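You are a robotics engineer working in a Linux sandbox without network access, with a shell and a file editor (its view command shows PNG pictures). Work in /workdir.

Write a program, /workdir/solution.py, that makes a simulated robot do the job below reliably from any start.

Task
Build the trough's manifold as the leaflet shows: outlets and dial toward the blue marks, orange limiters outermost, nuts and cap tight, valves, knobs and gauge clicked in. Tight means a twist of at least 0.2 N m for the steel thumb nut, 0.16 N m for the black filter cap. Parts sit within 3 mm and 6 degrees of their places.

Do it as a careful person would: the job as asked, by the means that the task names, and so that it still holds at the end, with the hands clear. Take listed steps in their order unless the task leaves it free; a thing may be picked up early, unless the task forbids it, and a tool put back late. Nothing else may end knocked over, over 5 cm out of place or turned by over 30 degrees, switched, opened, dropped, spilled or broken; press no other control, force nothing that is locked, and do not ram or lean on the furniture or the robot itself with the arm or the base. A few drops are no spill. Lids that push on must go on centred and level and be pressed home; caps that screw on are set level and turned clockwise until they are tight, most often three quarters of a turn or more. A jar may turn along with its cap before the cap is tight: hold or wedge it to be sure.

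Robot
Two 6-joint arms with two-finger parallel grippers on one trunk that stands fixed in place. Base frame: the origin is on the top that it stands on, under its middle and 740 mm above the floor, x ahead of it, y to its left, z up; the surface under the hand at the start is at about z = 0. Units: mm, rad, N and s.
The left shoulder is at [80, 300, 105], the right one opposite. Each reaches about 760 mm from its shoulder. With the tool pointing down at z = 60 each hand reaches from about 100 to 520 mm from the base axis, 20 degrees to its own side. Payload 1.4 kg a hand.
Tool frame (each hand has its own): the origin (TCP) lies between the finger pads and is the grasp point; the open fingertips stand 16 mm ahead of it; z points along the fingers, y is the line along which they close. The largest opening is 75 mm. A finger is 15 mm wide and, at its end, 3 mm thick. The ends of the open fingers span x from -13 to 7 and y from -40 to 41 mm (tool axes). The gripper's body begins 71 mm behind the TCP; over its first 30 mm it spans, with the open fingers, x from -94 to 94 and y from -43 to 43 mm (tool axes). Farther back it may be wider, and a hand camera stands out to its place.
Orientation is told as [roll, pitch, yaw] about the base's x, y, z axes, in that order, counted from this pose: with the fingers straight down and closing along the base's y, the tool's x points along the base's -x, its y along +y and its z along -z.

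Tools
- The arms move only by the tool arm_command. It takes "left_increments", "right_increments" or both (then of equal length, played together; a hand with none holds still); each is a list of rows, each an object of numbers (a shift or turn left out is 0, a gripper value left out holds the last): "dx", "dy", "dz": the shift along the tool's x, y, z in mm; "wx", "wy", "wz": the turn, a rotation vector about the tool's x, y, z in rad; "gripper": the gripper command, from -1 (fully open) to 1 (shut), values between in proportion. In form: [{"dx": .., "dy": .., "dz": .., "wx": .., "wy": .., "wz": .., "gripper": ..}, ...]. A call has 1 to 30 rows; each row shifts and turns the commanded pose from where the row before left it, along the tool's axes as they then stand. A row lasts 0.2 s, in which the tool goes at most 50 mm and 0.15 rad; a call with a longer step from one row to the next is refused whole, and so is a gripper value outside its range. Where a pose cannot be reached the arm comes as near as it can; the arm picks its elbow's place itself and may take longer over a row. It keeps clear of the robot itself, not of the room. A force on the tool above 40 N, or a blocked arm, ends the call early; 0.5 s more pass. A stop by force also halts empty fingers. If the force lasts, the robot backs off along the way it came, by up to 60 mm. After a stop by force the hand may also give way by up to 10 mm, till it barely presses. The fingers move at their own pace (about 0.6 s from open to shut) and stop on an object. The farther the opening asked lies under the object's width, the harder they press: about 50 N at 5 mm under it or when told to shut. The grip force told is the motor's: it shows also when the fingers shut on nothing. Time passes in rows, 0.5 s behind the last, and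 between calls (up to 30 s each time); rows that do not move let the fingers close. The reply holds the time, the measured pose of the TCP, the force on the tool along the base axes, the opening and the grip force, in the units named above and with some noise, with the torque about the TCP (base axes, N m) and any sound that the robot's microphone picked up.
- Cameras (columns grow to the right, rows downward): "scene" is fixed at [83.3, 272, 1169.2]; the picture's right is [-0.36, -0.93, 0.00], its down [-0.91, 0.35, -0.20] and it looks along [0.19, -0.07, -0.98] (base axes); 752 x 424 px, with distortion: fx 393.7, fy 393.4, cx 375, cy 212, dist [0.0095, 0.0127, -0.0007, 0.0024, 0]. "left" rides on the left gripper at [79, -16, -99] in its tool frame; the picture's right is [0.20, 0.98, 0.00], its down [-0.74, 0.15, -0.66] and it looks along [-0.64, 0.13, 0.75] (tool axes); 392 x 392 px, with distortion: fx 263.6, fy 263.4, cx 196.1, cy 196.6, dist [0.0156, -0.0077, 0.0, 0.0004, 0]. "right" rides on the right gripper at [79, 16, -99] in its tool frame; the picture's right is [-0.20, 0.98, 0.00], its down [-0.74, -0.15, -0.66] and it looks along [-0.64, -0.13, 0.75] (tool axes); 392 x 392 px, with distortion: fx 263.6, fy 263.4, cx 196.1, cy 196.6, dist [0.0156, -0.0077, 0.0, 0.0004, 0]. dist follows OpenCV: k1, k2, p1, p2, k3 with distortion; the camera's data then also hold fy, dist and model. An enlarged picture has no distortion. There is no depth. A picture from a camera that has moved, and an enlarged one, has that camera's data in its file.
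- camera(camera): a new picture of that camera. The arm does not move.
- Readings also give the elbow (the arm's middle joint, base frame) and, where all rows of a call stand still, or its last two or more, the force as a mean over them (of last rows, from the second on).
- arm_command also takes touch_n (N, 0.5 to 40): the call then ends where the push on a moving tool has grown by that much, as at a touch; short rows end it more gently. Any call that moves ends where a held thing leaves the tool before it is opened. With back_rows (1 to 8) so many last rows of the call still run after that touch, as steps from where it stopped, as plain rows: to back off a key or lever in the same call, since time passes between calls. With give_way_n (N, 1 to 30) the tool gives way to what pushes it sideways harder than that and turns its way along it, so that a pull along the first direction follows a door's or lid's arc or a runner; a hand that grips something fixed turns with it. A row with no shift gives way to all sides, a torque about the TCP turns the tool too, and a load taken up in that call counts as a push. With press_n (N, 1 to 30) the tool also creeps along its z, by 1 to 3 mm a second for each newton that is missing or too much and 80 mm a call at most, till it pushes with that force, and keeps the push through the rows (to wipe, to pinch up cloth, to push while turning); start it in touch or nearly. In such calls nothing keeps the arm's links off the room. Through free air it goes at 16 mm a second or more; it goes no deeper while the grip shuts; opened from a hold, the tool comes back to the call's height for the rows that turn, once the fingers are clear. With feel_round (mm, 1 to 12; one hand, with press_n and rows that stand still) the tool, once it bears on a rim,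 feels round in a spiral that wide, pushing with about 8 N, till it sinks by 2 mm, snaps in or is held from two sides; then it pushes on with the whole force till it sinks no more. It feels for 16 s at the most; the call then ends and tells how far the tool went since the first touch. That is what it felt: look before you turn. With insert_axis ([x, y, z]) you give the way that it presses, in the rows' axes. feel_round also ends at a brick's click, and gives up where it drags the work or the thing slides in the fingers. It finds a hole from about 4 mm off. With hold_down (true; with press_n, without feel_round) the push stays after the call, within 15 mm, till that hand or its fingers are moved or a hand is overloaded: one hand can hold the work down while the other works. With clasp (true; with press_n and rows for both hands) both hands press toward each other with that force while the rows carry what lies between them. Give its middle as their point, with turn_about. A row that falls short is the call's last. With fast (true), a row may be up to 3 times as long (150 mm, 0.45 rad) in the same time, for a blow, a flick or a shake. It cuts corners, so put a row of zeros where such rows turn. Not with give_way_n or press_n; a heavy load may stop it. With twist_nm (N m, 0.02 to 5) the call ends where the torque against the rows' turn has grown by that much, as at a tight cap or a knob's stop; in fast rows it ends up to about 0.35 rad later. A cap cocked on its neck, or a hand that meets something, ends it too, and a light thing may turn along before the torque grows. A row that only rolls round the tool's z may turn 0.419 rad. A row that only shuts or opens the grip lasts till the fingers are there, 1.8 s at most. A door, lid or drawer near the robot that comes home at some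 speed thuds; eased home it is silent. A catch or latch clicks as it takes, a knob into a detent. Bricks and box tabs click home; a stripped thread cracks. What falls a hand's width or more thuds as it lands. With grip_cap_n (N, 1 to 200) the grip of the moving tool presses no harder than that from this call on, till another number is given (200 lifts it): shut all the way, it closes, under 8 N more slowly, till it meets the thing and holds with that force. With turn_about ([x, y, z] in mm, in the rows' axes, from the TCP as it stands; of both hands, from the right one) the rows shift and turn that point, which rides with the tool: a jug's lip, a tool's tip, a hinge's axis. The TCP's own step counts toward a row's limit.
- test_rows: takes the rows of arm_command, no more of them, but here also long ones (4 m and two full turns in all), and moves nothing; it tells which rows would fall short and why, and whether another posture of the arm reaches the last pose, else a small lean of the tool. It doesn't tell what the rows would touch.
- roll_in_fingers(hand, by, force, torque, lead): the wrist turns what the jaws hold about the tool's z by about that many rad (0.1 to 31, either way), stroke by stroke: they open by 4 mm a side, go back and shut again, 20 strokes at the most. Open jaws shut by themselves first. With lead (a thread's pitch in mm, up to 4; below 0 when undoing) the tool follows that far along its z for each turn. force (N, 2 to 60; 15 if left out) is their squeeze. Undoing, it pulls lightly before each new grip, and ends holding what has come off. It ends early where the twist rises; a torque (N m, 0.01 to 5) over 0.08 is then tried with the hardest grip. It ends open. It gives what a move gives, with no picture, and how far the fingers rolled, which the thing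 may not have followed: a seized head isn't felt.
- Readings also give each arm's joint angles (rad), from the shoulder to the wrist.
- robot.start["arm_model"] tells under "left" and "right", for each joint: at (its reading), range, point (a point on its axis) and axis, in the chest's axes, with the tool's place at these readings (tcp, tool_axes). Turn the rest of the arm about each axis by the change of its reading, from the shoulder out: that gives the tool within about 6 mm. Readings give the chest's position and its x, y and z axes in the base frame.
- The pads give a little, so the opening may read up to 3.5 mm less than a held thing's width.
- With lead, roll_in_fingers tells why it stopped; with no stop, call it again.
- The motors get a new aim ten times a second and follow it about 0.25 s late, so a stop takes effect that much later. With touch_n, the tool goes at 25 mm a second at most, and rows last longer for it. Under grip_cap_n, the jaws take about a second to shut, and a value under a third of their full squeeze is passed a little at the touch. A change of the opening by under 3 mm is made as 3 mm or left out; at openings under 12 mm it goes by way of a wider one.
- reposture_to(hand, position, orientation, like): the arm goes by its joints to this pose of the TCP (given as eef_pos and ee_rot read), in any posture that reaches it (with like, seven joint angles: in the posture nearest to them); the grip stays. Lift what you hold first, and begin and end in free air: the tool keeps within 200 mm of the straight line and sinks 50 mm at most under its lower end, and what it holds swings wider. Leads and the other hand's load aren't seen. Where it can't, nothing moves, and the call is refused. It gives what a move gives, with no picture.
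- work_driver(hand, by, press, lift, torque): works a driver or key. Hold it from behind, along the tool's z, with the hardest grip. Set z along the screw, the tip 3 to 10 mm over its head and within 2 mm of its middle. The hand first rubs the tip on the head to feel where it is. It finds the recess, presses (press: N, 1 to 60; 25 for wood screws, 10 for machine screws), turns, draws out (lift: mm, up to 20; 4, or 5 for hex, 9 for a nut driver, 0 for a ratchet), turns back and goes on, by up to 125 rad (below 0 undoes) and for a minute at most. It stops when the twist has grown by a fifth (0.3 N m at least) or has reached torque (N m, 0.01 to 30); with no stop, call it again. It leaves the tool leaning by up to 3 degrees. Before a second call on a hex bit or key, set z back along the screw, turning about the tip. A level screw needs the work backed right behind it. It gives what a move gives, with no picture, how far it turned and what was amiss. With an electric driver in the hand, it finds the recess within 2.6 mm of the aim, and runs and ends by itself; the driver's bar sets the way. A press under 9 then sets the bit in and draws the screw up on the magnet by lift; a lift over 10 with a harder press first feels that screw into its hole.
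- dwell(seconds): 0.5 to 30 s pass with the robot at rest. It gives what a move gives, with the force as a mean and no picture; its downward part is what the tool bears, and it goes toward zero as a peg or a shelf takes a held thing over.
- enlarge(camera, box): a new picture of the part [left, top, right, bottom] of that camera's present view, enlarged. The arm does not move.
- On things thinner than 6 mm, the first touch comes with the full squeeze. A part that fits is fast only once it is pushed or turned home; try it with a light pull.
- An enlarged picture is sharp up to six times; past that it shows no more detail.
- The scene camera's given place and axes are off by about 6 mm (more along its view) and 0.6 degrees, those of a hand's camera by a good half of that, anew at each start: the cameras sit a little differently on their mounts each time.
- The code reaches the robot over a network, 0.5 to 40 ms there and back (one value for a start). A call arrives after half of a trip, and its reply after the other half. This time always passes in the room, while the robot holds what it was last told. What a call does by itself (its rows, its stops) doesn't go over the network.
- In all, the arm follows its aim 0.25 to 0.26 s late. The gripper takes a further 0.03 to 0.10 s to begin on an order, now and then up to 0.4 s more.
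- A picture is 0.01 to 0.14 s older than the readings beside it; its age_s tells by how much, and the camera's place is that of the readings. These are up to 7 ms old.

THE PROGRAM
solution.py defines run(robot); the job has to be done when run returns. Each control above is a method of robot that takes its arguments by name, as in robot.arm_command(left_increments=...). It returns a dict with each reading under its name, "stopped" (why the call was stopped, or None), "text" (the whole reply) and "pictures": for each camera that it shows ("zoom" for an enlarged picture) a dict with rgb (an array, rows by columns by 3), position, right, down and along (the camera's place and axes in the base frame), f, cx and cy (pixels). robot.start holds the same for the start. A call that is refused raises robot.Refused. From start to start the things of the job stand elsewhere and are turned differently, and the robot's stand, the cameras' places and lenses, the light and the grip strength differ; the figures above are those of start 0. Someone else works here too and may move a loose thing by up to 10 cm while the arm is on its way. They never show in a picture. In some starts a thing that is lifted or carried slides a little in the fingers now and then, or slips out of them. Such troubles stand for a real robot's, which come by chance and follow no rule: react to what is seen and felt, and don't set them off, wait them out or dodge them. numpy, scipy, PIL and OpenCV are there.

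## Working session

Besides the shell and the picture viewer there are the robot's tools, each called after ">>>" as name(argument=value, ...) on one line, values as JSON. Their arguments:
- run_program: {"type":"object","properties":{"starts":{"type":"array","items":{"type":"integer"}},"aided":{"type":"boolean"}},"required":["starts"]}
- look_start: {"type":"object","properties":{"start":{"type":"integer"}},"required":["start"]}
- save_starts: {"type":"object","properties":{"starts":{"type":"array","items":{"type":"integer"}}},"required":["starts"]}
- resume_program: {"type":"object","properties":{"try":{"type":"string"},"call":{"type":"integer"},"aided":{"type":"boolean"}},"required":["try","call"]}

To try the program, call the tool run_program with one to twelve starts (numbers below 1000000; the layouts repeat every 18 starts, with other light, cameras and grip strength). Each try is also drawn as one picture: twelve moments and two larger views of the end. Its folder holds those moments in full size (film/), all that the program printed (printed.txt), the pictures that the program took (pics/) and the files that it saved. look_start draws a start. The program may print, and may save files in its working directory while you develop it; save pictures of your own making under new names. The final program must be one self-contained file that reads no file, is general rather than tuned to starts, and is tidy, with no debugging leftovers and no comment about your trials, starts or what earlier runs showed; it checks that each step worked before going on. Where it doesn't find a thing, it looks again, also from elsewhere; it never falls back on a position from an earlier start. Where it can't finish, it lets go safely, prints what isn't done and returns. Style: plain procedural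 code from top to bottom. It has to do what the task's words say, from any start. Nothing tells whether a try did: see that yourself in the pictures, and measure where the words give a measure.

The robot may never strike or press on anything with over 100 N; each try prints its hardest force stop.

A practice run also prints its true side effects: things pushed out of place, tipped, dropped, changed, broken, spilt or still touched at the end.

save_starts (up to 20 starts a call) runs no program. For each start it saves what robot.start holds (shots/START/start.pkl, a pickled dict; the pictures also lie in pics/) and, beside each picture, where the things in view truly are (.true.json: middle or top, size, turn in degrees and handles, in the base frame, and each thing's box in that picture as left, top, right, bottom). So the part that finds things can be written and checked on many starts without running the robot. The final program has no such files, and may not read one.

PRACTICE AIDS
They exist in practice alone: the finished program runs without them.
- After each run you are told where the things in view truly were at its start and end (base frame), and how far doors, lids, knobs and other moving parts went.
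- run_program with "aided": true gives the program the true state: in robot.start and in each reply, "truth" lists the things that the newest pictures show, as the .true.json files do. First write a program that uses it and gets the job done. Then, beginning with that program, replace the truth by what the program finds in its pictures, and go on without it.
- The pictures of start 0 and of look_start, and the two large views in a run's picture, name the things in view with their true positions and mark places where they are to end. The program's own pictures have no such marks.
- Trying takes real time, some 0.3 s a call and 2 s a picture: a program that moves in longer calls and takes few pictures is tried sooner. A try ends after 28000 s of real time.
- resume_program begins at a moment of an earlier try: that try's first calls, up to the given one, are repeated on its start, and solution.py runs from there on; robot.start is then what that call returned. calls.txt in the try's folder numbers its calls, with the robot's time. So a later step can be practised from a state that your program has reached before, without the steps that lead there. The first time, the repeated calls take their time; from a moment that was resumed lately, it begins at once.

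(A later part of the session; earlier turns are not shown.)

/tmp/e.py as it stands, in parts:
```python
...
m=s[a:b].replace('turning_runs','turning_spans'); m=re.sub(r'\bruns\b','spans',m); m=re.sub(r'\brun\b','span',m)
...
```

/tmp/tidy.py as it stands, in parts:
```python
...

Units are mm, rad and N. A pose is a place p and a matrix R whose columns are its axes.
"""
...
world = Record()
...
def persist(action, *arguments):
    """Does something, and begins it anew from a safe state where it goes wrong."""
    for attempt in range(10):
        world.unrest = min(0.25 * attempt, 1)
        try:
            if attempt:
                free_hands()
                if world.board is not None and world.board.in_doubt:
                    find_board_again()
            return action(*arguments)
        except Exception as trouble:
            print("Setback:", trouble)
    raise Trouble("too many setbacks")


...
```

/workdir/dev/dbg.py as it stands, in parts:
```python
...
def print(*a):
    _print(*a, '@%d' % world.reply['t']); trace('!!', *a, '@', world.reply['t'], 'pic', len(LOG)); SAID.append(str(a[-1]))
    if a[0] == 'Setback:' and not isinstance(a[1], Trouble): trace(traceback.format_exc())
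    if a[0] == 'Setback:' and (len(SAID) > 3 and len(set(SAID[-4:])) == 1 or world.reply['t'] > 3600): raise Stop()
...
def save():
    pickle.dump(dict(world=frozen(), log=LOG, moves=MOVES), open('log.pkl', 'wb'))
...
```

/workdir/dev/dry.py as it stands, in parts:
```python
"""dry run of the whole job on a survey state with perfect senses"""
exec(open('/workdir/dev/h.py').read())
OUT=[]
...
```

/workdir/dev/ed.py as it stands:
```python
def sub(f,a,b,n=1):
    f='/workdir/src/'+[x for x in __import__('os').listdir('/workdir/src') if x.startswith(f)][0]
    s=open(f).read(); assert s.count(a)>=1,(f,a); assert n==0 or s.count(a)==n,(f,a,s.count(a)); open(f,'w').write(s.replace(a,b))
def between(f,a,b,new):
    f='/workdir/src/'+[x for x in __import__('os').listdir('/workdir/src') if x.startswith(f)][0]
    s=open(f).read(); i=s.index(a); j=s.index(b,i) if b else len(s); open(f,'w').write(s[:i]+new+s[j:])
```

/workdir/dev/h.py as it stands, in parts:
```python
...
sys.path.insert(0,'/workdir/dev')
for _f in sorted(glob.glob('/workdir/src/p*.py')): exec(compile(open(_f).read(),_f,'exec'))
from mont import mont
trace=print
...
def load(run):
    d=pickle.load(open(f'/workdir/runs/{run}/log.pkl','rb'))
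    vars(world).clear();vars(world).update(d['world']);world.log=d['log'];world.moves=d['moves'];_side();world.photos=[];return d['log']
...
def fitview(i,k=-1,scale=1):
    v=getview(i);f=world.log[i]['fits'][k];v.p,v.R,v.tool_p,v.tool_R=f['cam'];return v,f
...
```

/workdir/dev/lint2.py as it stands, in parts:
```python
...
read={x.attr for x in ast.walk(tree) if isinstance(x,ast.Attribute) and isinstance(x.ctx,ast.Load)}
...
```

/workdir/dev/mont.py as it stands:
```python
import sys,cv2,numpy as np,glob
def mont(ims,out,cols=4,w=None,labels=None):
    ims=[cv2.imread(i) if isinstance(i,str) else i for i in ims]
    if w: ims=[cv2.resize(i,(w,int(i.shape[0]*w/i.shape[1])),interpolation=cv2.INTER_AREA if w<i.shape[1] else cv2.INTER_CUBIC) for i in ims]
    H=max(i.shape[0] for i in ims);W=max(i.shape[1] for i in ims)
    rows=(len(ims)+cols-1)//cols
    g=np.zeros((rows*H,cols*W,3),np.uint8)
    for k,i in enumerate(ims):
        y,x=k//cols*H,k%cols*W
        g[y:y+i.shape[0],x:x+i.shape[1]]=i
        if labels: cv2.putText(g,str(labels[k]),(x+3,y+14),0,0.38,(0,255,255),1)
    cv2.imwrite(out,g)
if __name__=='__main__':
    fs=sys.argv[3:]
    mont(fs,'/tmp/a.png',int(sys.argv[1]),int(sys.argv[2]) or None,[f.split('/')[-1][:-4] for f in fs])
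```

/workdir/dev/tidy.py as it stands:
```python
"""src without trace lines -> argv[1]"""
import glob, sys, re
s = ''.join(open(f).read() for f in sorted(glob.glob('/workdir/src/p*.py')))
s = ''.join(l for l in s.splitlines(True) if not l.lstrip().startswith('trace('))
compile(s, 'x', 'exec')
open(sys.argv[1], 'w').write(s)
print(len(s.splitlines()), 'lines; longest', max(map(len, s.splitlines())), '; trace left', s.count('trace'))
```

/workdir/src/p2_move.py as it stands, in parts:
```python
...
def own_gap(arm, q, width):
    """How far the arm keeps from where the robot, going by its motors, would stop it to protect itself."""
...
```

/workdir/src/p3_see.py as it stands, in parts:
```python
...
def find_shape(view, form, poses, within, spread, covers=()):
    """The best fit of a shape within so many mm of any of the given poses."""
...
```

```bash
cd /workdir; export OMP_NUM_THREADS=1 OPENBLAS_NUM_THREADS=1; cat > /tmp/t.py <<'E'
import sys
code=open('/workdir/dev/h.py').read()
if sys.argv[1]=='old': code=code.replace('/workdir/src/p*.py','/tmp/src_ctx11b/p*.py')
exec(code)
log=load('040_start205')
out=[]
for i in range(200,len(log),6):
    if 'fits' in log[i] and len(log[i]['fits'])==1:
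        v,f=fitview(i); g=find_shape(v,f['form'],f['poses'],f['within'],f['spread'],f['covers']); out.append(np.r_[g.p,g.share,g.count,g.colour])
q=np.random.default_rng(0).uniform(-1,1,(50,6))+[0,0,1.5,0,0,0]
out=np.r_[np.ravel(out),own_gap(world.arms[0],q,40),own_gap(world.arms[1],q[0],40)]
np.save('/tmp/cmp_'+sys.argv[1],out); print(len(out))
E
python /tmp/t.py old & python /tmp/t.py new; wait; python -c "
import numpy as np; print(abs(np.load('/tmp/cmp_old.npy')-np.load('/tmp/cmp_new.npy')).max())"
python - <<'E'
import glob,re
for f in sorted(glob.glob('/workdir/runs/039_*/trace.txt')+glob.glob('/workdir/runs/040_*/trace.txt')):
    t=open(f).read(); out=[]
    for seg in re.split(r'\nscrew ',t)[1:]:
        seg=seg.split('CHECKPOINT')[0]
        tw=[tuple(round(float(x)) for x in m.split()) for m in re.findall(r'twist \[([^\]]*)\]',seg)]
        out.append(f"{seg[:3]} n={len(tw)} {tw[-2:]} h={seg.count('halted')} z={re.findall(r'stands [^]]*] ([-0-9.]*)',seg)[-1:]}")
    if len(out)>2: print(f.split('/')[-2][4:],' | '.join(out))
E
```

```text
207
207
0.0
start110 nut n=54 [(49, 44), (37, 32)] h=0 z=['6.8'] | nut n=52 [(11, 21), (36, 37)] h=0 z=['4.2'] | cap n=22 [(32, 32), (43, 41)] h=0 z=['43.2']
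start111 nut n=47 [(42, 45), (23, 24)] h=0 z=['4.5'] | nut n=52 [(31, 44), (30, 32)] h=0 z=['4.8'] | cap n=22 [(37, 48), (28, 36)] h=0 z=['43.9']
start117 nut n=47 [(24, 24), (37, 38)] h=0 z=['3.7'] | nut n=50 [(38, 35), (40, 51)] h=0 z=['5.9'] | cap n=23 [(28, 33), (33, 43)] h=0 z=['44.1']
start118 nut n=55 [(37, 48), (23, 31)] h=0 z=['4.0'] | nut n=45 [(15, 20), (43, 35)] h=0 z=['5.2'] | cap n=22 [(36, 33), (34, 38)] h=0 z=['44.1']
start120 nut n=55 [(23, 38), (24, 35)] h=0 z=['6.0'] | nut n=50 [(40, 52), (35, 46)] h=0 z=['6.4'] | cap n=22 [(39, 48), (43, 56)] h=0 z=['42.8']
start123 nut n=54 [(24, 30), (30, 40)] h=0 z=['6.3'] | nut n=55 [(18, 33), (26, 49)] h=0 z=['5.4'] | cap n=22 [(30, 29), (37, 37)] h=0 z=['43.1']
start124 nut n=62 [(26, 35), (36, 44)] h=0 z=['3.8'] | nut n=56 [(44, 43), (40, 39)] h=0 z=['4.9'] | cap n=22 [(30, 31), (19, 24)] h=0 z=['41.8']
start125 nut n=62 [(27, 32), (32, 32)] h=0 z=['3.6'] | nut n=57 [(29, 26), (33, 37)] h=0 z=['5.7'] | cap n=22 [(36, 38), (29, 28)] h=0 z=['44.2']
start204 nut n=54 [(44, 40), (28, 24)] h=0 z=['4.3'] | nut n=65 [(31, 45), (51, 54)] h=1 z=['5.5'] | cap n=22 [(40, 47), (44, 43)] h=0 z=['43.4']
start205 nut n=60 [(25, 42), (46, 55)] h=0 z=['3.8'] | nut n=65 [(40, 48), (47, 43)] h=1 z=['5.3'] | cap n=22 [(29, 29), (30, 33)] h=0 z=['43.5']
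start206 nut n=48 [(32, 36), (16, 15)] h=0 z=['4.4'] | nut n=51 [(15, 27), (31, 44)] h=1 z=['4.9'] | cap n=25 [(15, 15), (8, 13)] h=4 z=['47.8'] | cap n=5 [(27, 30), (40, 44)] h=1 z=['43.3']
start207 nut n=48 [(10, 18), (46, 57)] h=0 z=['3.5'] | nut n=50 [(36, 49), (28, 42)] h=0 z=['5.6'] | cap n=22 [(19, 24), (35, 35)] h=0 z=['44.2']
start209 nut n=47 [(57, 66), (34, 33)] h=0 z=['5.0'] | nut n=51 [(42, 48), (19, 7)] h=0 z=['4.8'] | cap n=23 [(23, 33), (41, 48)] h=1 z=['43.4']
start214 nut n=62 [(25, 37), (35, 50)] h=0 z=['3.9'] | nut n=57 [(42, 51), (39, 46)] h=0 z=['4.9'] | cap n=22 [(35, 41), (20, 25)] h=0 z=['40.2']
start216 nut n=54 [(34, 44), (29, 33)] h=0 z=['5.7'] | nut n=54 [(45, 54), (30, 36)] h=0 z=['5.8'] | cap n=22 [(37, 42), (23, 26)] h=0 z=['43.7']
start217 nut n=52 [(13, 18), (32, 46)] h=0 z=['5.6'] | nut n=55 [(44, 44), (30, 42)] h=0 z=['6.1'] | cap n=23 [(40, 38), (30, 42)] h=0 z=['43.3']
```

```bash
cd /workdir; export OMP_NUM_THREADS=1 OPENBLAS_NUM_THREADS=1; python dev/dry.py L0 L4 L5 L13 L14 > /tmp/o1 2>&1 & python dev/dry.py L11 L12 L16 L17 > /tmp/o2 2>&1; wait; cat /tmp/o1 /tmp/o2 | awk '{s=$0; n=gsub(/!!/,"!!"); print $1,$2,"setbacks",n, gsub(/\+/,"+"), (s~/FAILED/?"FAILED":"")}' | tr '\n' ';'
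```

```text
L0 12 setbacks 0 3 ;L4 15 setbacks 0 6 ;L5 11 setbacks 0 3 ;L13 12 setbacks 0 5 ;L14 10 setbacks 0 3 ;L11 11 setbacks 0 2 ;L12 9 setbacks 0 1 ;L16 15 setbacks 0 4 ;L17 9 setbacks 0 4 ;
```

```bash
cd /workdir; cat > /tmp/e.py <<'E'
exec(open('/workdir/dev/ed.py').read())
sub('p1','''Units are mm''','''The hand cameras first survey the bench, which finds the board and the parts and shows the arms' errors.
Each part is then looked at, taken, set on its site, fastened and checked, in the leaflet's order.
A step that goes wrong is begun anew from a safe state.

Units are mm''')
sub('p9','''            return action(*arguments)
''','''            action(*arguments)
            return
''')
E
python /tmp/e.py; python dev/tidy.py solution.py; python dev/lint2.py solution.py; grep -n -i 'open(\|pickle\|trace\|debug\|truth\|start [0-9]\|import' solution.py; grep -n '#' solution.py | grep -v -- '-----' | cut -c1-140; cp -r src /tmp/src_batch041; cp solution.py /tmp/solution_041.py
```

```text
2310 lines; longest 120 ; trace left 0
unused globals ['run']
fields never read {None}
9:from types import SimpleNamespace as Record
11:import cv2
12:import numpy as np
13:from scipy.optimize import least_squares
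14:from scipy.spatial.transform import Rotation
69:# Joints: base, shoulder, elbow, wrist pitch, wrist yaw, roll.
79:# An arm's errors: 6 joint offsets, 6 sags per N m, the camera's shift and turn on its mount,
80:# the tilt of its foot, and how far its tool begins from where it is read.
168:# Balls that fill a finger: x, z, radius, and the gap they should keep.
175:# Balls round the gripper's body and its camera: x, y toward the camera's side, z, radius.
179:# The few balls of the hand that suffice for keeping clear of the robot itself.
182:# How far behind the board the leaflet stands, how it leans back, and half its width.
272:# For each joint: how far it lags through friction, and its stiffness in N mm per rad.
854:# Each kind's length and radius, and its weight in N.
858:# How each kind can rest, the usual way first: its tilt in degrees and the height of its middle.
865:# Where the sockets and the lugs lie along the pipe.
868:# The two holder blocks beside the board: x, y and half their length.
870:# The things of the next workplace, to the right: stretches with their radius and height.
1435:# For each kind: its width in the fingers, the squeeze, and how far up it the fingertips end from above.
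1438:# How far up its axis the fingers cross a part that lies, and how far past the axis their tips go.
1841:# For each kind: how far past the rim of its site the hand takes it, and the depth that shows it to be in.
1932:# For each kind, from the board's top: the rim that its foot passes, where the foot then rests, and where it ends.
2027:# For each threaded kind: its pitch, the turn in rad that is more than enough, and the twist in N m that it needs.
```

>>> run_program(starts=[238,239,247,248,236,237,244,246,249,251,245,242])

```text
start 238: the program ran to its end; ended at 2747 s after 1670 calls; force stops 0; side effects: none; picture: runs/041_start238/film.png
truly, at the start (base frame, mm): brass manifold pipe middle [440.0, 271.0, 27.0], turned -88.0 degrees; mesh filter middle [344.0, 673.0, 20.0], turned 18.0 degrees; orange flow limiter middle [243.0, -85.0, 9.0], turned 100.0 degrees; green flow limiter middle [260.0, -208.0, 9.0], turned -12.0 degrees; orange flow limiter middle [507.0, -203.0, 9.0], turned -2.0 degrees; steel thumb nut middle [143.0, 448.0, 11.0], turned 49.0 degrees; steel thumb nut middle [278.0, 598.0, 11.0], turned -125.0 degrees; black filter cap middle [25.0, 533.0, 14.0], turned 84.0 degrees; white valve head middle [147.0, 126.0, 12.0], turned -139.0 degrees; blue valve knob middle [491.0, -73.0, 8.0], turned -156.0 degrees; blue valve knob middle [591.0, -22.0, 8.0], turned -132.0 degrees; white valve head middle [63.0, -70.0, 12.0], turned -21.0 degrees; blue valve knob middle [294.0, -159.0, 8.0], turned 74.0 degrees; white valve head middle [167.0, 216.0, 12.0], turned 177.0 degrees; blue valve knob middle [299.0, -2.0, 8.0], turned 111.0 degrees; pressure gauge middle [357.0, 526.0, 11.0], turned 148.0 degrees
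truly, at the end (base frame, mm): brass manifold pipe middle [332.0, 261.0, 39.0], turned -90.0 degrees; steel thumb nut middle [333.0, 85.0, 33.0], turned 142.0 degrees; steel thumb nut middle [335.0, 435.0, 33.0], turned 76.0 degrees; black filter cap middle [334.0, 379.0, 70.0], turned 83.0 degrees; blue valve knob middle [333.0, 185.0, 92.0], turned -66.0 degrees; blue valve knob middle [333.0, 139.0, 92.0], turned 180.0 degrees; white valve head middle [333.0, 139.0, 76.0], turned -142.0 degrees; blue valve knob middle [333.0, 231.0, 92.0], turned 103.0 degrees; white valve head middle [333.0, 185.0, 76.0], turned -162.0 degrees; blue valve knob middle [334.0, 277.0, 92.0], turned 150.0 degrees; pressure gauge middle [334.0, 327.0, 88.0], turned -90.0 degrees; air nozzle middle [255.0, -410.0, 21.0], turned -90.0 degrees; red fuse carrier middle [265.0, -525.0, 16.0], turned -90.0 degrees; manifold board middle [327.0, 260.0, 18.0], turned -90.0 degrees; white dryer cover middle [415.0, -365.0, 56.0], turned -90.0 degrees; teal button cap middle [385.0, -535.0, 10.0], turned -90.0 degrees
Setback: the limiter is not where it had been
Setback: no free way for the left arm
The manifold is built.

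start 239: the simulator could not run this start; take another

start 247: the program ran to its end; ended at 2652 s after 1585 calls; force stops 0; side effects: none; picture: runs/041_start247/film.png
truly, at the start (base frame, mm): brass manifold pipe middle [443.0, 297.0, 27.0], turned -93.0 degrees; mesh filter middle [518.0, 518.0, 20.0], turned -76.0 degrees; orange flow limiter middle [524.0, -16.0, 9.0], turned 67.0 degrees; green flow limiter middle [495.0, -105.0, 9.0], turned 8.0 degrees; green flow limiter middle [326.0, -44.0, 9.0], turned 57.0 degrees; orange flow limiter middle [208.0, 31.0, 9.0], turned 29.0 degrees; steel thumb nut middle [317.0, 708.0, 11.0], turned -96.0 degrees; steel thumb nut middle [199.0, 327.0, 11.0], turned 154.0 degrees; black filter cap middle [257.0, 573.0, 14.0], turned 28.0 degrees; white valve head middle [482.0, 35.0, 12.0], turned -47.0 degrees; blue valve knob middle [159.0, -198.0, 8.0], turned 62.0 degrees; white valve head middle [195.0, 184.0, 12.0], turned 97.0 degrees; blue valve knob middle [573.0, -123.0, 8.0], turned 103.0 degrees; white valve head middle [132.0, -130.0, 12.0], turned 177.0 degrees; blue valve knob middle [57.0, 77.0, 8.0], turned -77.0 degrees; white valve head middle [554.0, -214.0, 12.0], turned -152.0 degrees
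truly, at the end (base frame, mm): brass manifold pipe middle [333.0, 259.0, 39.0], turned -90.0 degrees; mesh filter middle [334.0, 377.0, 58.0], turned 104.0 degrees; steel thumb nut middle [335.0, 84.0, 33.0], turned -85.0 degrees; steel thumb nut middle [335.0, 434.0, 33.0], turned 102.0 degrees; black filter cap middle [334.0, 377.0, 70.0], turned 28.0 degrees; white valve head middle [334.0, 183.0, 76.0], turned -149.0 degrees; blue valve knob middle [334.0, 229.0, 92.0], turned 121.0 degrees; white valve head middle [334.0, 275.0, 76.0], turned 135.0 degrees; blue valve knob middle [334.0, 183.0, 92.0], turned 173.0 degrees; white valve head middle [334.0, 229.0, 76.0], turned -168.0 degrees; blue valve knob middle [334.0, 275.0, 92.0], turned 22.0 degrees; white valve head middle [334.0, 137.0, 76.0], turned 176.0 degrees; blue valve knob middle [334.0, 137.0, 92.0], turned -23.0 degrees; pressure gauge middle [334.0, 325.0, 88.0], turned -91.0 degrees; air nozzle middle [255.0, -410.0, 21.0], turned -90.0 degrees; red fuse carrier middle [265.0, -525.0, 16.0], turned -90.0 degrees
The manifold is built.

start 248: the simulator could not run this start; take another

start 236: the program ran to its end; ended at 2659 s after 1674 calls; force stops 0; side effects: none; picture: runs/041_start236/film.png
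truly, at the start (base frame, mm): brass manifold pipe middle [447.0, 287.0, 27.0], turned -90.0 degrees; mesh filter middle [342.0, 539.0, 20.0], turned 107.0 degrees; orange flow limiter middle [219.0, 141.0, 9.0], turned -174.0 degrees; green flow limiter middle [338.0, -30.0, 9.0], turned -173.0 degrees; orange flow limiter middle [577.0, -82.0, 9.0], turned 6.0 degrees; steel thumb nut middle [200.0, 263.0, 11.0], turned 167.0 degrees; steel thumb nut middle [579.0, 515.0, 11.0], turned 151.0 degrees; black filter cap middle [274.0, 616.0, 14.0], turned 101.0 degrees; white valve head middle [110.0, 201.0, 12.0], turned -70.0 degrees; blue valve knob middle [187.0, -41.0, 8.0], turned 133.0 degrees; white valve head middle [226.0, 92.0, 12.0], turned 80.0 degrees; blue valve knob middle [146.0, 126.0, 8.0], turned 125.0 degrees; white valve head middle [490.0, 38.0, 12.0], turned -94.0 degrees; blue valve knob middle [385.0, -219.0, 8.0], turned -105.0 degrees; white dryer cover middle [415.0, -365.0, 56.0], turned -90.0 degrees; manifold board middle [327.0, 260.0, 18.0], turned -90.0 degrees
truly, at the end (base frame, mm): brass manifold pipe middle [334.0, 260.0, 39.0], turned -90.0 degrees; steel thumb nut middle [335.0, 84.0, 33.0], turned -76.0 degrees; blue valve knob middle [335.0, 276.0, 92.0], turned 100.0 degrees; white valve head middle [335.0, 276.0, 76.0], turned -150.0 degrees; blue valve knob middle [335.0, 184.0, 92.0], turned -96.0 degrees; blue valve knob middle [335.0, 138.0, 92.0], turned -85.0 degrees; pressure gauge middle [335.0, 326.0, 88.0], turned -89.0 degrees; air nozzle middle [255.0, -410.0, 21.0], turned -90.0 degrees; red fuse carrier middle [265.0, -525.0, 16.0], turned -90.0 degrees; white dryer cover middle [415.0, -365.0,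 56.0], turned -90.0 degrees; manifold board middle [327.0, 259.0, 18.0], turned -90.0 degrees; teal button cap middle [385.0, -535.0, 10.0], turned -90.0 degrees; brown heater middle [505.0, -525.0, 39.0], turned -90.0 degrees
The manifold is built.

start 237: the program ran to its end; ended at 4836 s after 2873 calls; force stops 0; side effects: none; picture: runs/041_start237/film.png
truly, at the start (base frame, mm): brass manifold pipe middle [468.0, 257.0, 27.0], turned -97.0 degrees; green flow limiter middle [493.0, -180.0, 9.0], turned -140.0 degrees; green flow limiter middle [284.0, -105.0, 9.0], turned 148.0 degrees; orange flow limiter middle [485.0, -253.0, 9.0], turned -80.0 degrees; steel thumb nut middle [517.0, 503.0, 11.0], turned 159.0 degrees; steel thumb nut middle [300.0, 492.0, 11.0], turned -4.0 degrees; black filter cap middle [383.0, 555.0, 14.0], turned -98.0 degrees; white valve head middle [230.0, 299.0, 12.0], turned 161.0 degrees; blue valve knob middle [314.0, -50.0, 8.0], turned 78.0 degrees; blue valve knob middle [588.0, -177.0, 8.0], turned -139.0 degrees; white valve head middle [584.0, -69.0, 12.0], turned -8.0 degrees; blue valve knob middle [434.0, -277.0, 8.0], turned -106.0 degrees; white valve head middle [423.0, -13.0, 12.0], turned -106.0 degrees; blue valve knob middle [325.0, -209.0, 8.0], turned -20.0 degrees; pressure gauge middle [311.0, 585.0, 11.0], turned -72.0 degrees; white dryer cover middle [415.0, -415.0, 56.0], turned -90.0 degrees
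truly, at the end (base frame, mm): brass manifold pipe middle [333.0, 210.0, 39.0], turned -91.0 degrees; steel thumb nut middle [333.0, 35.0, 33.0], turned -53.0 degrees; steel thumb nut middle [336.0, 385.0, 33.0], turned 81.0 degrees; black filter cap middle [336.0, 328.0, 70.0], turned -100.0 degrees; white valve head middle [333.0, 88.0, 76.0], turned -154.0 degrees; blue valve knob middle [335.0, 226.0, 92.0], turned 159.0 degrees; white valve head middle [334.0, 134.0, 76.0], turned 165.0 degrees; blue valve knob middle [333.0, 88.0, 92.0], turned -89.0 degrees; white valve head middle [335.0, 226.0, 76.0], turned -62.0 degrees; blue valve knob middle [334.0, 134.0, 92.0], turned 114.0 degrees; white valve head middle [334.0, 180.0, 76.0], turned -22.0 degrees; blue valve knob middle [334.0, 180.0, 92.0], turned 68.0 degrees; pressure gauge middle [330.0, 261.0, 90.0], turned -6.0 degrees; white dryer cover middle [415.0, -415.0, 56.0], turned -90.0 degrees; red fuse carrier middle [265.0, -575.0, 16.0], turned -90.0 degrees; manifold board middle [327.0, 210.0, 18.0], turned -90.0 degrees
Setback: the limiter does not go in
Setback: the valve is not where it had been
Setback: the knob is not where it had been
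Setback: the gauge does not sit in its place
Setback: the gauge does not sit in its place
Setback: -1.0533333333333332 is not a number from -1 to 1
Setback: the gauge is not where it had been
Setback: no gauge can be taken to its place
Setback: no gauge can be taken to its place
Setback: no gauge can be taken to its place
Setback: no gauge can be taken to its place
Setback: no gauge can be taken to its place
Setback: no gauge can be taken to its place
Not done: black gauge

start 244: the program ran to its end; ended at 2465 s after 1498 calls; force stops 0; side effects: none; picture: runs/041_start244/film.png
truly, at the start (base frame, mm): brass manifold pipe middle [460.0, 447.0, 27.0], turned -100.0 degrees; orange flow limiter middle [551.0, -1.0, 9.0], turned 171.0 degrees; green flow limiter middle [260.0, -113.0, 9.0], turned 82.0 degrees; green flow limiter middle [310.0, 93.0, 9.0], turned 165.0 degrees; orange flow limiter middle [77.0, 0.0, 9.0], turned 121.0 degrees; steel thumb nut middle [293.0, 882.0, 11.0], turned 143.0 degrees; black filter cap middle [302.0, 660.0, 14.0], turned -15.0 degrees; white valve head middle [203.0, -39.0, 12.0], turned -91.0 degrees; blue valve knob middle [318.0, -28.0, 8.0], turned 155.0 degrees; white valve head middle [254.0, 29.0, 12.0], turned -164.0 degrees; blue valve knob middle [220.0, 236.0, 8.0], turned -30.0 degrees; white valve head middle [61.0, 103.0, 12.0], turned -79.0 degrees; blue valve knob middle [154.0, 141.0, 8.0], turned -170.0 degrees; white valve head middle [491.0, 191.0, 12.0], turned -52.0 degrees; blue valve knob middle [348.0, -98.0, 8.0], turned 0.0 degrees; pressure gauge middle [182.0, 380.0, 11.0], turned 145.0 degrees
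truly, at the end (base frame, mm): brass manifold pipe middle [332.0, 361.0, 39.0], turned -90.0 degrees; orange flow limiter middle [333.0, 240.0, 47.0], turned 70.0 degrees; steel thumb nut middle [334.0, 536.0, 33.0], turned 120.0 degrees; steel thumb nut middle [333.0, 186.0, 33.0], turned 161.0 degrees; black filter cap middle [334.0, 479.0, 70.0], turned -55.0 degrees; white valve head middle [334.0, 377.0, 76.0], turned -94.0 degrees; blue valve knob middle [334.0, 377.0, 92.0], turned 65.0 degrees; white valve head middle [333.0, 331.0, 76.0], turned -140.0 degrees; blue valve knob middle [333.0, 285.0, 92.0], turned -91.0 degrees; white valve head middle [333.0, 239.0, 76.0], turned -153.0 degrees; blue valve knob middle [333.0, 331.0, 92.0], turned 150.0 degrees; white valve head middle [333.0, 285.0, 76.0], turned -105.0 degrees; blue valve knob middle [333.0, 239.0, 92.0], turned 40.0 degrees; pressure gauge middle [334.0, 427.0, 88.0], turned -90.0 degrees; air nozzle middle [255.0, -310.0, 21.0], turned -90.0 degrees; red fuse carrier middle [265.0, -425.0, 16.0], turned -90.0 degrees
The manifold is built.

start 246: the program did not end by itself; ended at 729 s after 612 calls; force stops 0; side effects: none; picture: runs/041_start246/film.png
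truly, at the start (base frame, mm): brass manifold pipe middle [406.0, 218.0, 27.0], turned -89.0 degrees; mesh filter middle [416.0, 444.0, 20.0], turned 3.0 degrees; orange flow limiter middle [179.0, -218.0, 9.0], turned 52.0 degrees; green flow limiter middle [185.0, -154.0, 9.0], turned -67.0 degrees; green flow limiter middle [477.0, -74.0, 9.0], turned 3.0 degrees; orange flow limiter middle [431.0, -14.0, 9.0], turned 160.0 degrees; steel thumb nut middle [317.0, 570.0, 11.0], turned 19.0 degrees; steel thumb nut middle [46.0, 496.0, 11.0], turned 70.0 degrees; black filter cap middle [541.0, 508.0, 14.0], turned 25.0 degrees; white valve head middle [-4.0, -137.0, 12.0], turned -42.0 degrees; blue valve knob middle [276.0, -268.0, 8.0], turned 31.0 degrees; white valve head middle [172.0, 109.0, 12.0], turned 104.0 degrees; blue valve knob middle [182.0, -32.0, 8.0], turned -39.0 degrees; white valve head middle [459.0, -231.0, 12.0], turned 51.0 degrees; blue valve knob middle [275.0, -173.0, 8.0], turned 93.0 degrees; white valve head middle [425.0, -69.0, 12.0], turned -23.0 degrees
truly, at the end (base frame, mm): brass manifold pipe middle [277.0, 212.0, 39.0], turned -88.0 degrees; mesh filter middle [416.0, 444.0, 20.0], turned 3.0 degrees; orange flow limiter middle [179.0, -218.0, 9.0], turned 52.0 degrees; green flow limiter middle [185.0, -154.0, 9.0], turned -67.0 degrees; green flow limiter middle [477.0, -74.0, 9.0], turned 3.0 degrees; orange flow limiter middle [431.0, -14.0, 9.0], turned 160.0 degrees; steel thumb nut middle [326.0, 571.0, 11.0], turned -13.0 degrees; steel thumb nut middle [46.0, 496.0, 11.0], turned 70.0 degrees; black filter cap middle [541.0, 508.0, 14.0], turned 25.0 degrees; white valve head middle [-4.0, -137.0, 12.0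], turned -42.0 degrees; blue valve knob middle [276.0, -268.0, 8.0], turned 31.0 degrees; white valve head middle [172.0, 109.0, 12.0], turned 104.0 degrees; blue valve knob middle [182.0, -32.0, 8.0], turned -39.0 degrees; white valve head middle [459.0, -231.0, 12.0], turned 51.0 degrees; blue valve knob middle [275.0, -173.0, 8.0], turned 93.0 degrees; white valve head middle [425.0, -69.0, 12.0], turned -23.0 degrees
Setback: something holds the left hand up

start 249: the simulator could not run this start; take another

start 251: the program ran to its end; ended at 2834 s after 1726 calls; force stops 0; side effects: none; picture: runs/041_start251/film.png
truly, at the start (base frame, mm): brass manifold pipe middle [481.0, -16.0, 27.0], turned -91.0 degrees; mesh filter middle [337.0, 307.0, 20.0], turned -67.0 degrees; orange flow limiter middle [134.0, -254.0, 9.0], turned 131.0 degrees; green flow limiter middle [410.0, -187.0, 9.0], turned -164.0 degrees; green flow limiter middle [559.0, -268.0, 9.0], turned -54.0 degrees; orange flow limiter middle [546.0, -386.0, 9.0], turned 75.0 degrees; steel thumb nut middle [443.0, 219.0, 11.0], turned 157.0 degrees; steel thumb nut middle [288.0, 299.0, 11.0], turned -98.0 degrees; black filter cap middle [190.0, 170.0, 14.0], turned 4.0 degrees; white valve head middle [216.0, -197.0, 12.0], turned 3.0 degrees; blue valve knob middle [518.0, -497.0, 8.0], turned -63.0 degrees; white valve head middle [624.0, -349.0, 12.0], turned -168.0 degrees; blue valve knob middle [154.0, -455.0, 8.0], turned -81.0 degrees; white valve head middle [478.0, -346.0, 12.0], turned -103.0 degrees; blue valve knob middle [296.0, -310.0, 8.0], turned -40.0 degrees; white valve head middle [623.0, -424.0, 12.0], turned 159.0 degrees
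truly, at the end (base frame, mm): brass manifold pipe middle [328.0, -41.0, 39.0], turned -88.0 degrees; mesh filter middle [326.0, 78.0, 58.0], turned 4.0 degrees; steel thumb nut middle [335.0, -215.0, 33.0], turned -119.0 degrees; steel thumb nut middle [324.0, 135.0, 33.0], turned 37.0 degrees; black filter cap middle [327.0, 77.0, 70.0], turned -34.0 degrees; white valve head middle [331.0, -71.0, 76.0], turned 164.0 degrees; blue valve knob middle [333.0, -163.0, 92.0], turned 128.0 degrees; white valve head middle [333.0, -163.0, 76.0], turned -136.0 degrees; blue valve knob middle [332.0, -117.0, 92.0], turned -89.0 degrees; white valve head middle [329.0, -25.0, 76.0], turned 177.0 degrees; blue valve knob middle [331.0, -71.0, 92.0], turned -109.0 degrees; white valve head middle [332.0, -117.0, 76.0], turned -94.0 degrees; blue valve knob middle [329.0, -25.0, 92.0], turned -164.0 degrees; pressure gauge middle [328.0, 25.0, 88.0], turned -89.0 degrees; air nozzle middle [255.0, -710.0, 21.0], turned -90.0 degrees; white dryer cover middle [415.0, -665.0, 56.0], turned -90.0 degrees
Setback: the fingers missed the nut
Setback: the cap does not go in
The manifold is built.

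start 245: the simulator could not run this start; take another

start 242: the program ran to its end; ended at 2553 s after 1535 calls; force stops 0; side effects: none; picture: runs/041_start242/film.png
truly, at the start (base frame, mm): brass manifold pipe middle [464.0, 183.0, 27.0], turned -96.0 degrees; mesh filter middle [487.0, 411.0, 20.0], turned -8.0 degrees; orange flow limiter middle [591.0, -204.0, 9.0], turned 85.0 degrees; green flow limiter middle [242.0, -281.0, 9.0], turned 80.0 degrees; green flow limiter middle [491.0, -97.0, 9.0], turned -77.0 degrees; orange flow limiter middle [484.0, -219.0, 9.0], turned 118.0 degrees; steel thumb nut middle [262.0, 434.0, 11.0], turned -35.0 degrees; steel thumb nut middle [405.0, 522.0, 11.0], turned -112.0 degrees; black filter cap middle [390.0, 617.0, 14.0], turned 147.0 degrees; white valve head middle [74.0, -102.0, 12.0], turned -139.0 degrees; blue valve knob middle [203.0, -214.0, 8.0], turned -56.0 degrees; white valve head middle [661.0, -171.0, 12.0], turned 21.0 degrees; blue valve knob middle [224.0, -15.0, 8.0], turned -90.0 degrees; white valve head middle [173.0, 155.0, 12.0], turned -126.0 degrees; blue valve knob middle [483.0, -46.0, 8.0], turned 157.0 degrees; blue valve knob middle [277.0, -193.0, 8.0], turned 174.0 degrees
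truly, at the end (base frame, mm): brass manifold pipe middle [334.0, 159.0, 39.0], turned -90.0 degrees; mesh filter middle [334.0, 276.0, 58.0], turned -118.0 degrees; steel thumb nut middle [335.0, -16.0, 33.0], turned 154.0 degrees; black filter cap middle [335.0, 277.0, 70.0], turned -154.0 degrees; blue valve knob middle [335.0, 175.0, 92.0], turned -52.0 degrees; pressure gauge middle [335.0, 225.0, 88.0], turned -89.0 degrees; air nozzle middle [255.0, -510.0, 21.0], turned -90.0 degrees; white dryer cover middle [415.0, -465.0, 56.0], turned -90.0 degrees; red fuse carrier middle [265.0, -625.0, 16.0], turned -90.0 degrees; manifold board middle [328.0, 159.0, 18.0], turned -90.0 degrees; teal button cap middle [385.0, -635.0, 10.0], turned -90.0 degrees
Setback: the valve did not click in
The manifold is built.
```

```bash
cd /workdir; ls runs | tail -20; echo; cat runs/041_start246/printed.txt; tail -40 runs/041_start246/calls.txt; ls runs/041_start246 runs/041_start246/pics | tail -30
```

```text
040_start207
040_start209
040_start211
040_start212
040_start214
040_start216
040_start217
040_start220
041_start236
041_start237
041_start238
041_start239
041_start242
041_start244
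041_start245
041_start246
041_start247
041_start248
041_start249
041_start251

Setback: something holds the left hand up
573 646.5 s enlarge
574 647.5 s arm_command
575 650.4 s arm_command
576 651.3 s arm_command
577 654.2 s arm_command
578 656.4 s dwell
579 657.9 s arm_command
580 662.4 s arm_command
581 663.6 s dwell
582 663.8 s enlarge
583 665.2 s arm_command
584 668.1 s arm_command
585 669.6 s arm_command
586 670.5 s arm_command
587 672.2 s arm_command
588 673.7 s arm_command
589 674.9 s dwell
590 679.1 s arm_command
591 680.3 s dwell
592 680.5 s camera
593 681.1 s enlarge
594 682.8 s enlarge
595 684.6 s enlarge
596 686.0 s enlarge
597 687.5 s enlarge
598 690.1 s enlarge
599 691.8 s enlarge
600 694.2 s enlarge
601 697.2 s arm_command
602 698.4 s dwell
603 698.6 s camera
604 699.3 s enlarge
605 700.8 s enlarge
606 702.8 s enlarge
607 705.5 s enlarge
608 707.0 s enlarge
609 713.7 s arm_command
610 714.6 s arm_command
611 717.6 s arm_command
612 728.7 s dwell
641_left.json
641_left.png
642_zoom.json
642_zoom.png
643_zoom.json
643_zoom.png
644_zoom.json
644_zoom.png
645_zoom.json
645_zoom.png
646_zoom.json
646_zoom.png
647_zoom.json
647_zoom.png
648_zoom.json
648_zoom.png
649_zoom.json
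649_zoom.png
652_left.json
652_left.png
653_zoom.json
653_zoom.png
654_zoom.json
654_zoom.png
655_zoom.json
655_zoom.png
656_zoom.json
656_zoom.png
657_zoom.json
657_zoom.png
```

```bash
cd /workdir; cat runs/041_start237/printed.txt; wc -l runs/041_start237/calls.txt; wc -l src/*
```

```text
Setback: the limiter does not go in
Setback: the valve is not where it had been
Setback: the knob is not where it had been
Setback: the gauge does not sit in its place
Setback: the gauge does not sit in its place
Setback: -1.0533333333333332 is not a number from -1 to 1
Setback: the gauge is not where it had been
Setback: no gauge can be taken to its place
Setback: no gauge can be taken to its place
Setback: no gauge can be taken to its place
Setback: no gauge can be taken to its place
Setback: no gauge can be taken to its place
Setback: no gauge can be taken to its place
Not done: black gauge
2872 runs/041_start237/calls.txt
   163 src/p1_kin.py
   345 src/p2_move.py
   324 src/p3_see.py
    63 src/p4_parts.py
   101 src/p5_setup.py
   440 src/p6_survey.py
   201 src/p7_plan.py
   308 src/p8_handle.py
   392 src/p9_job.py
  2337 total
```

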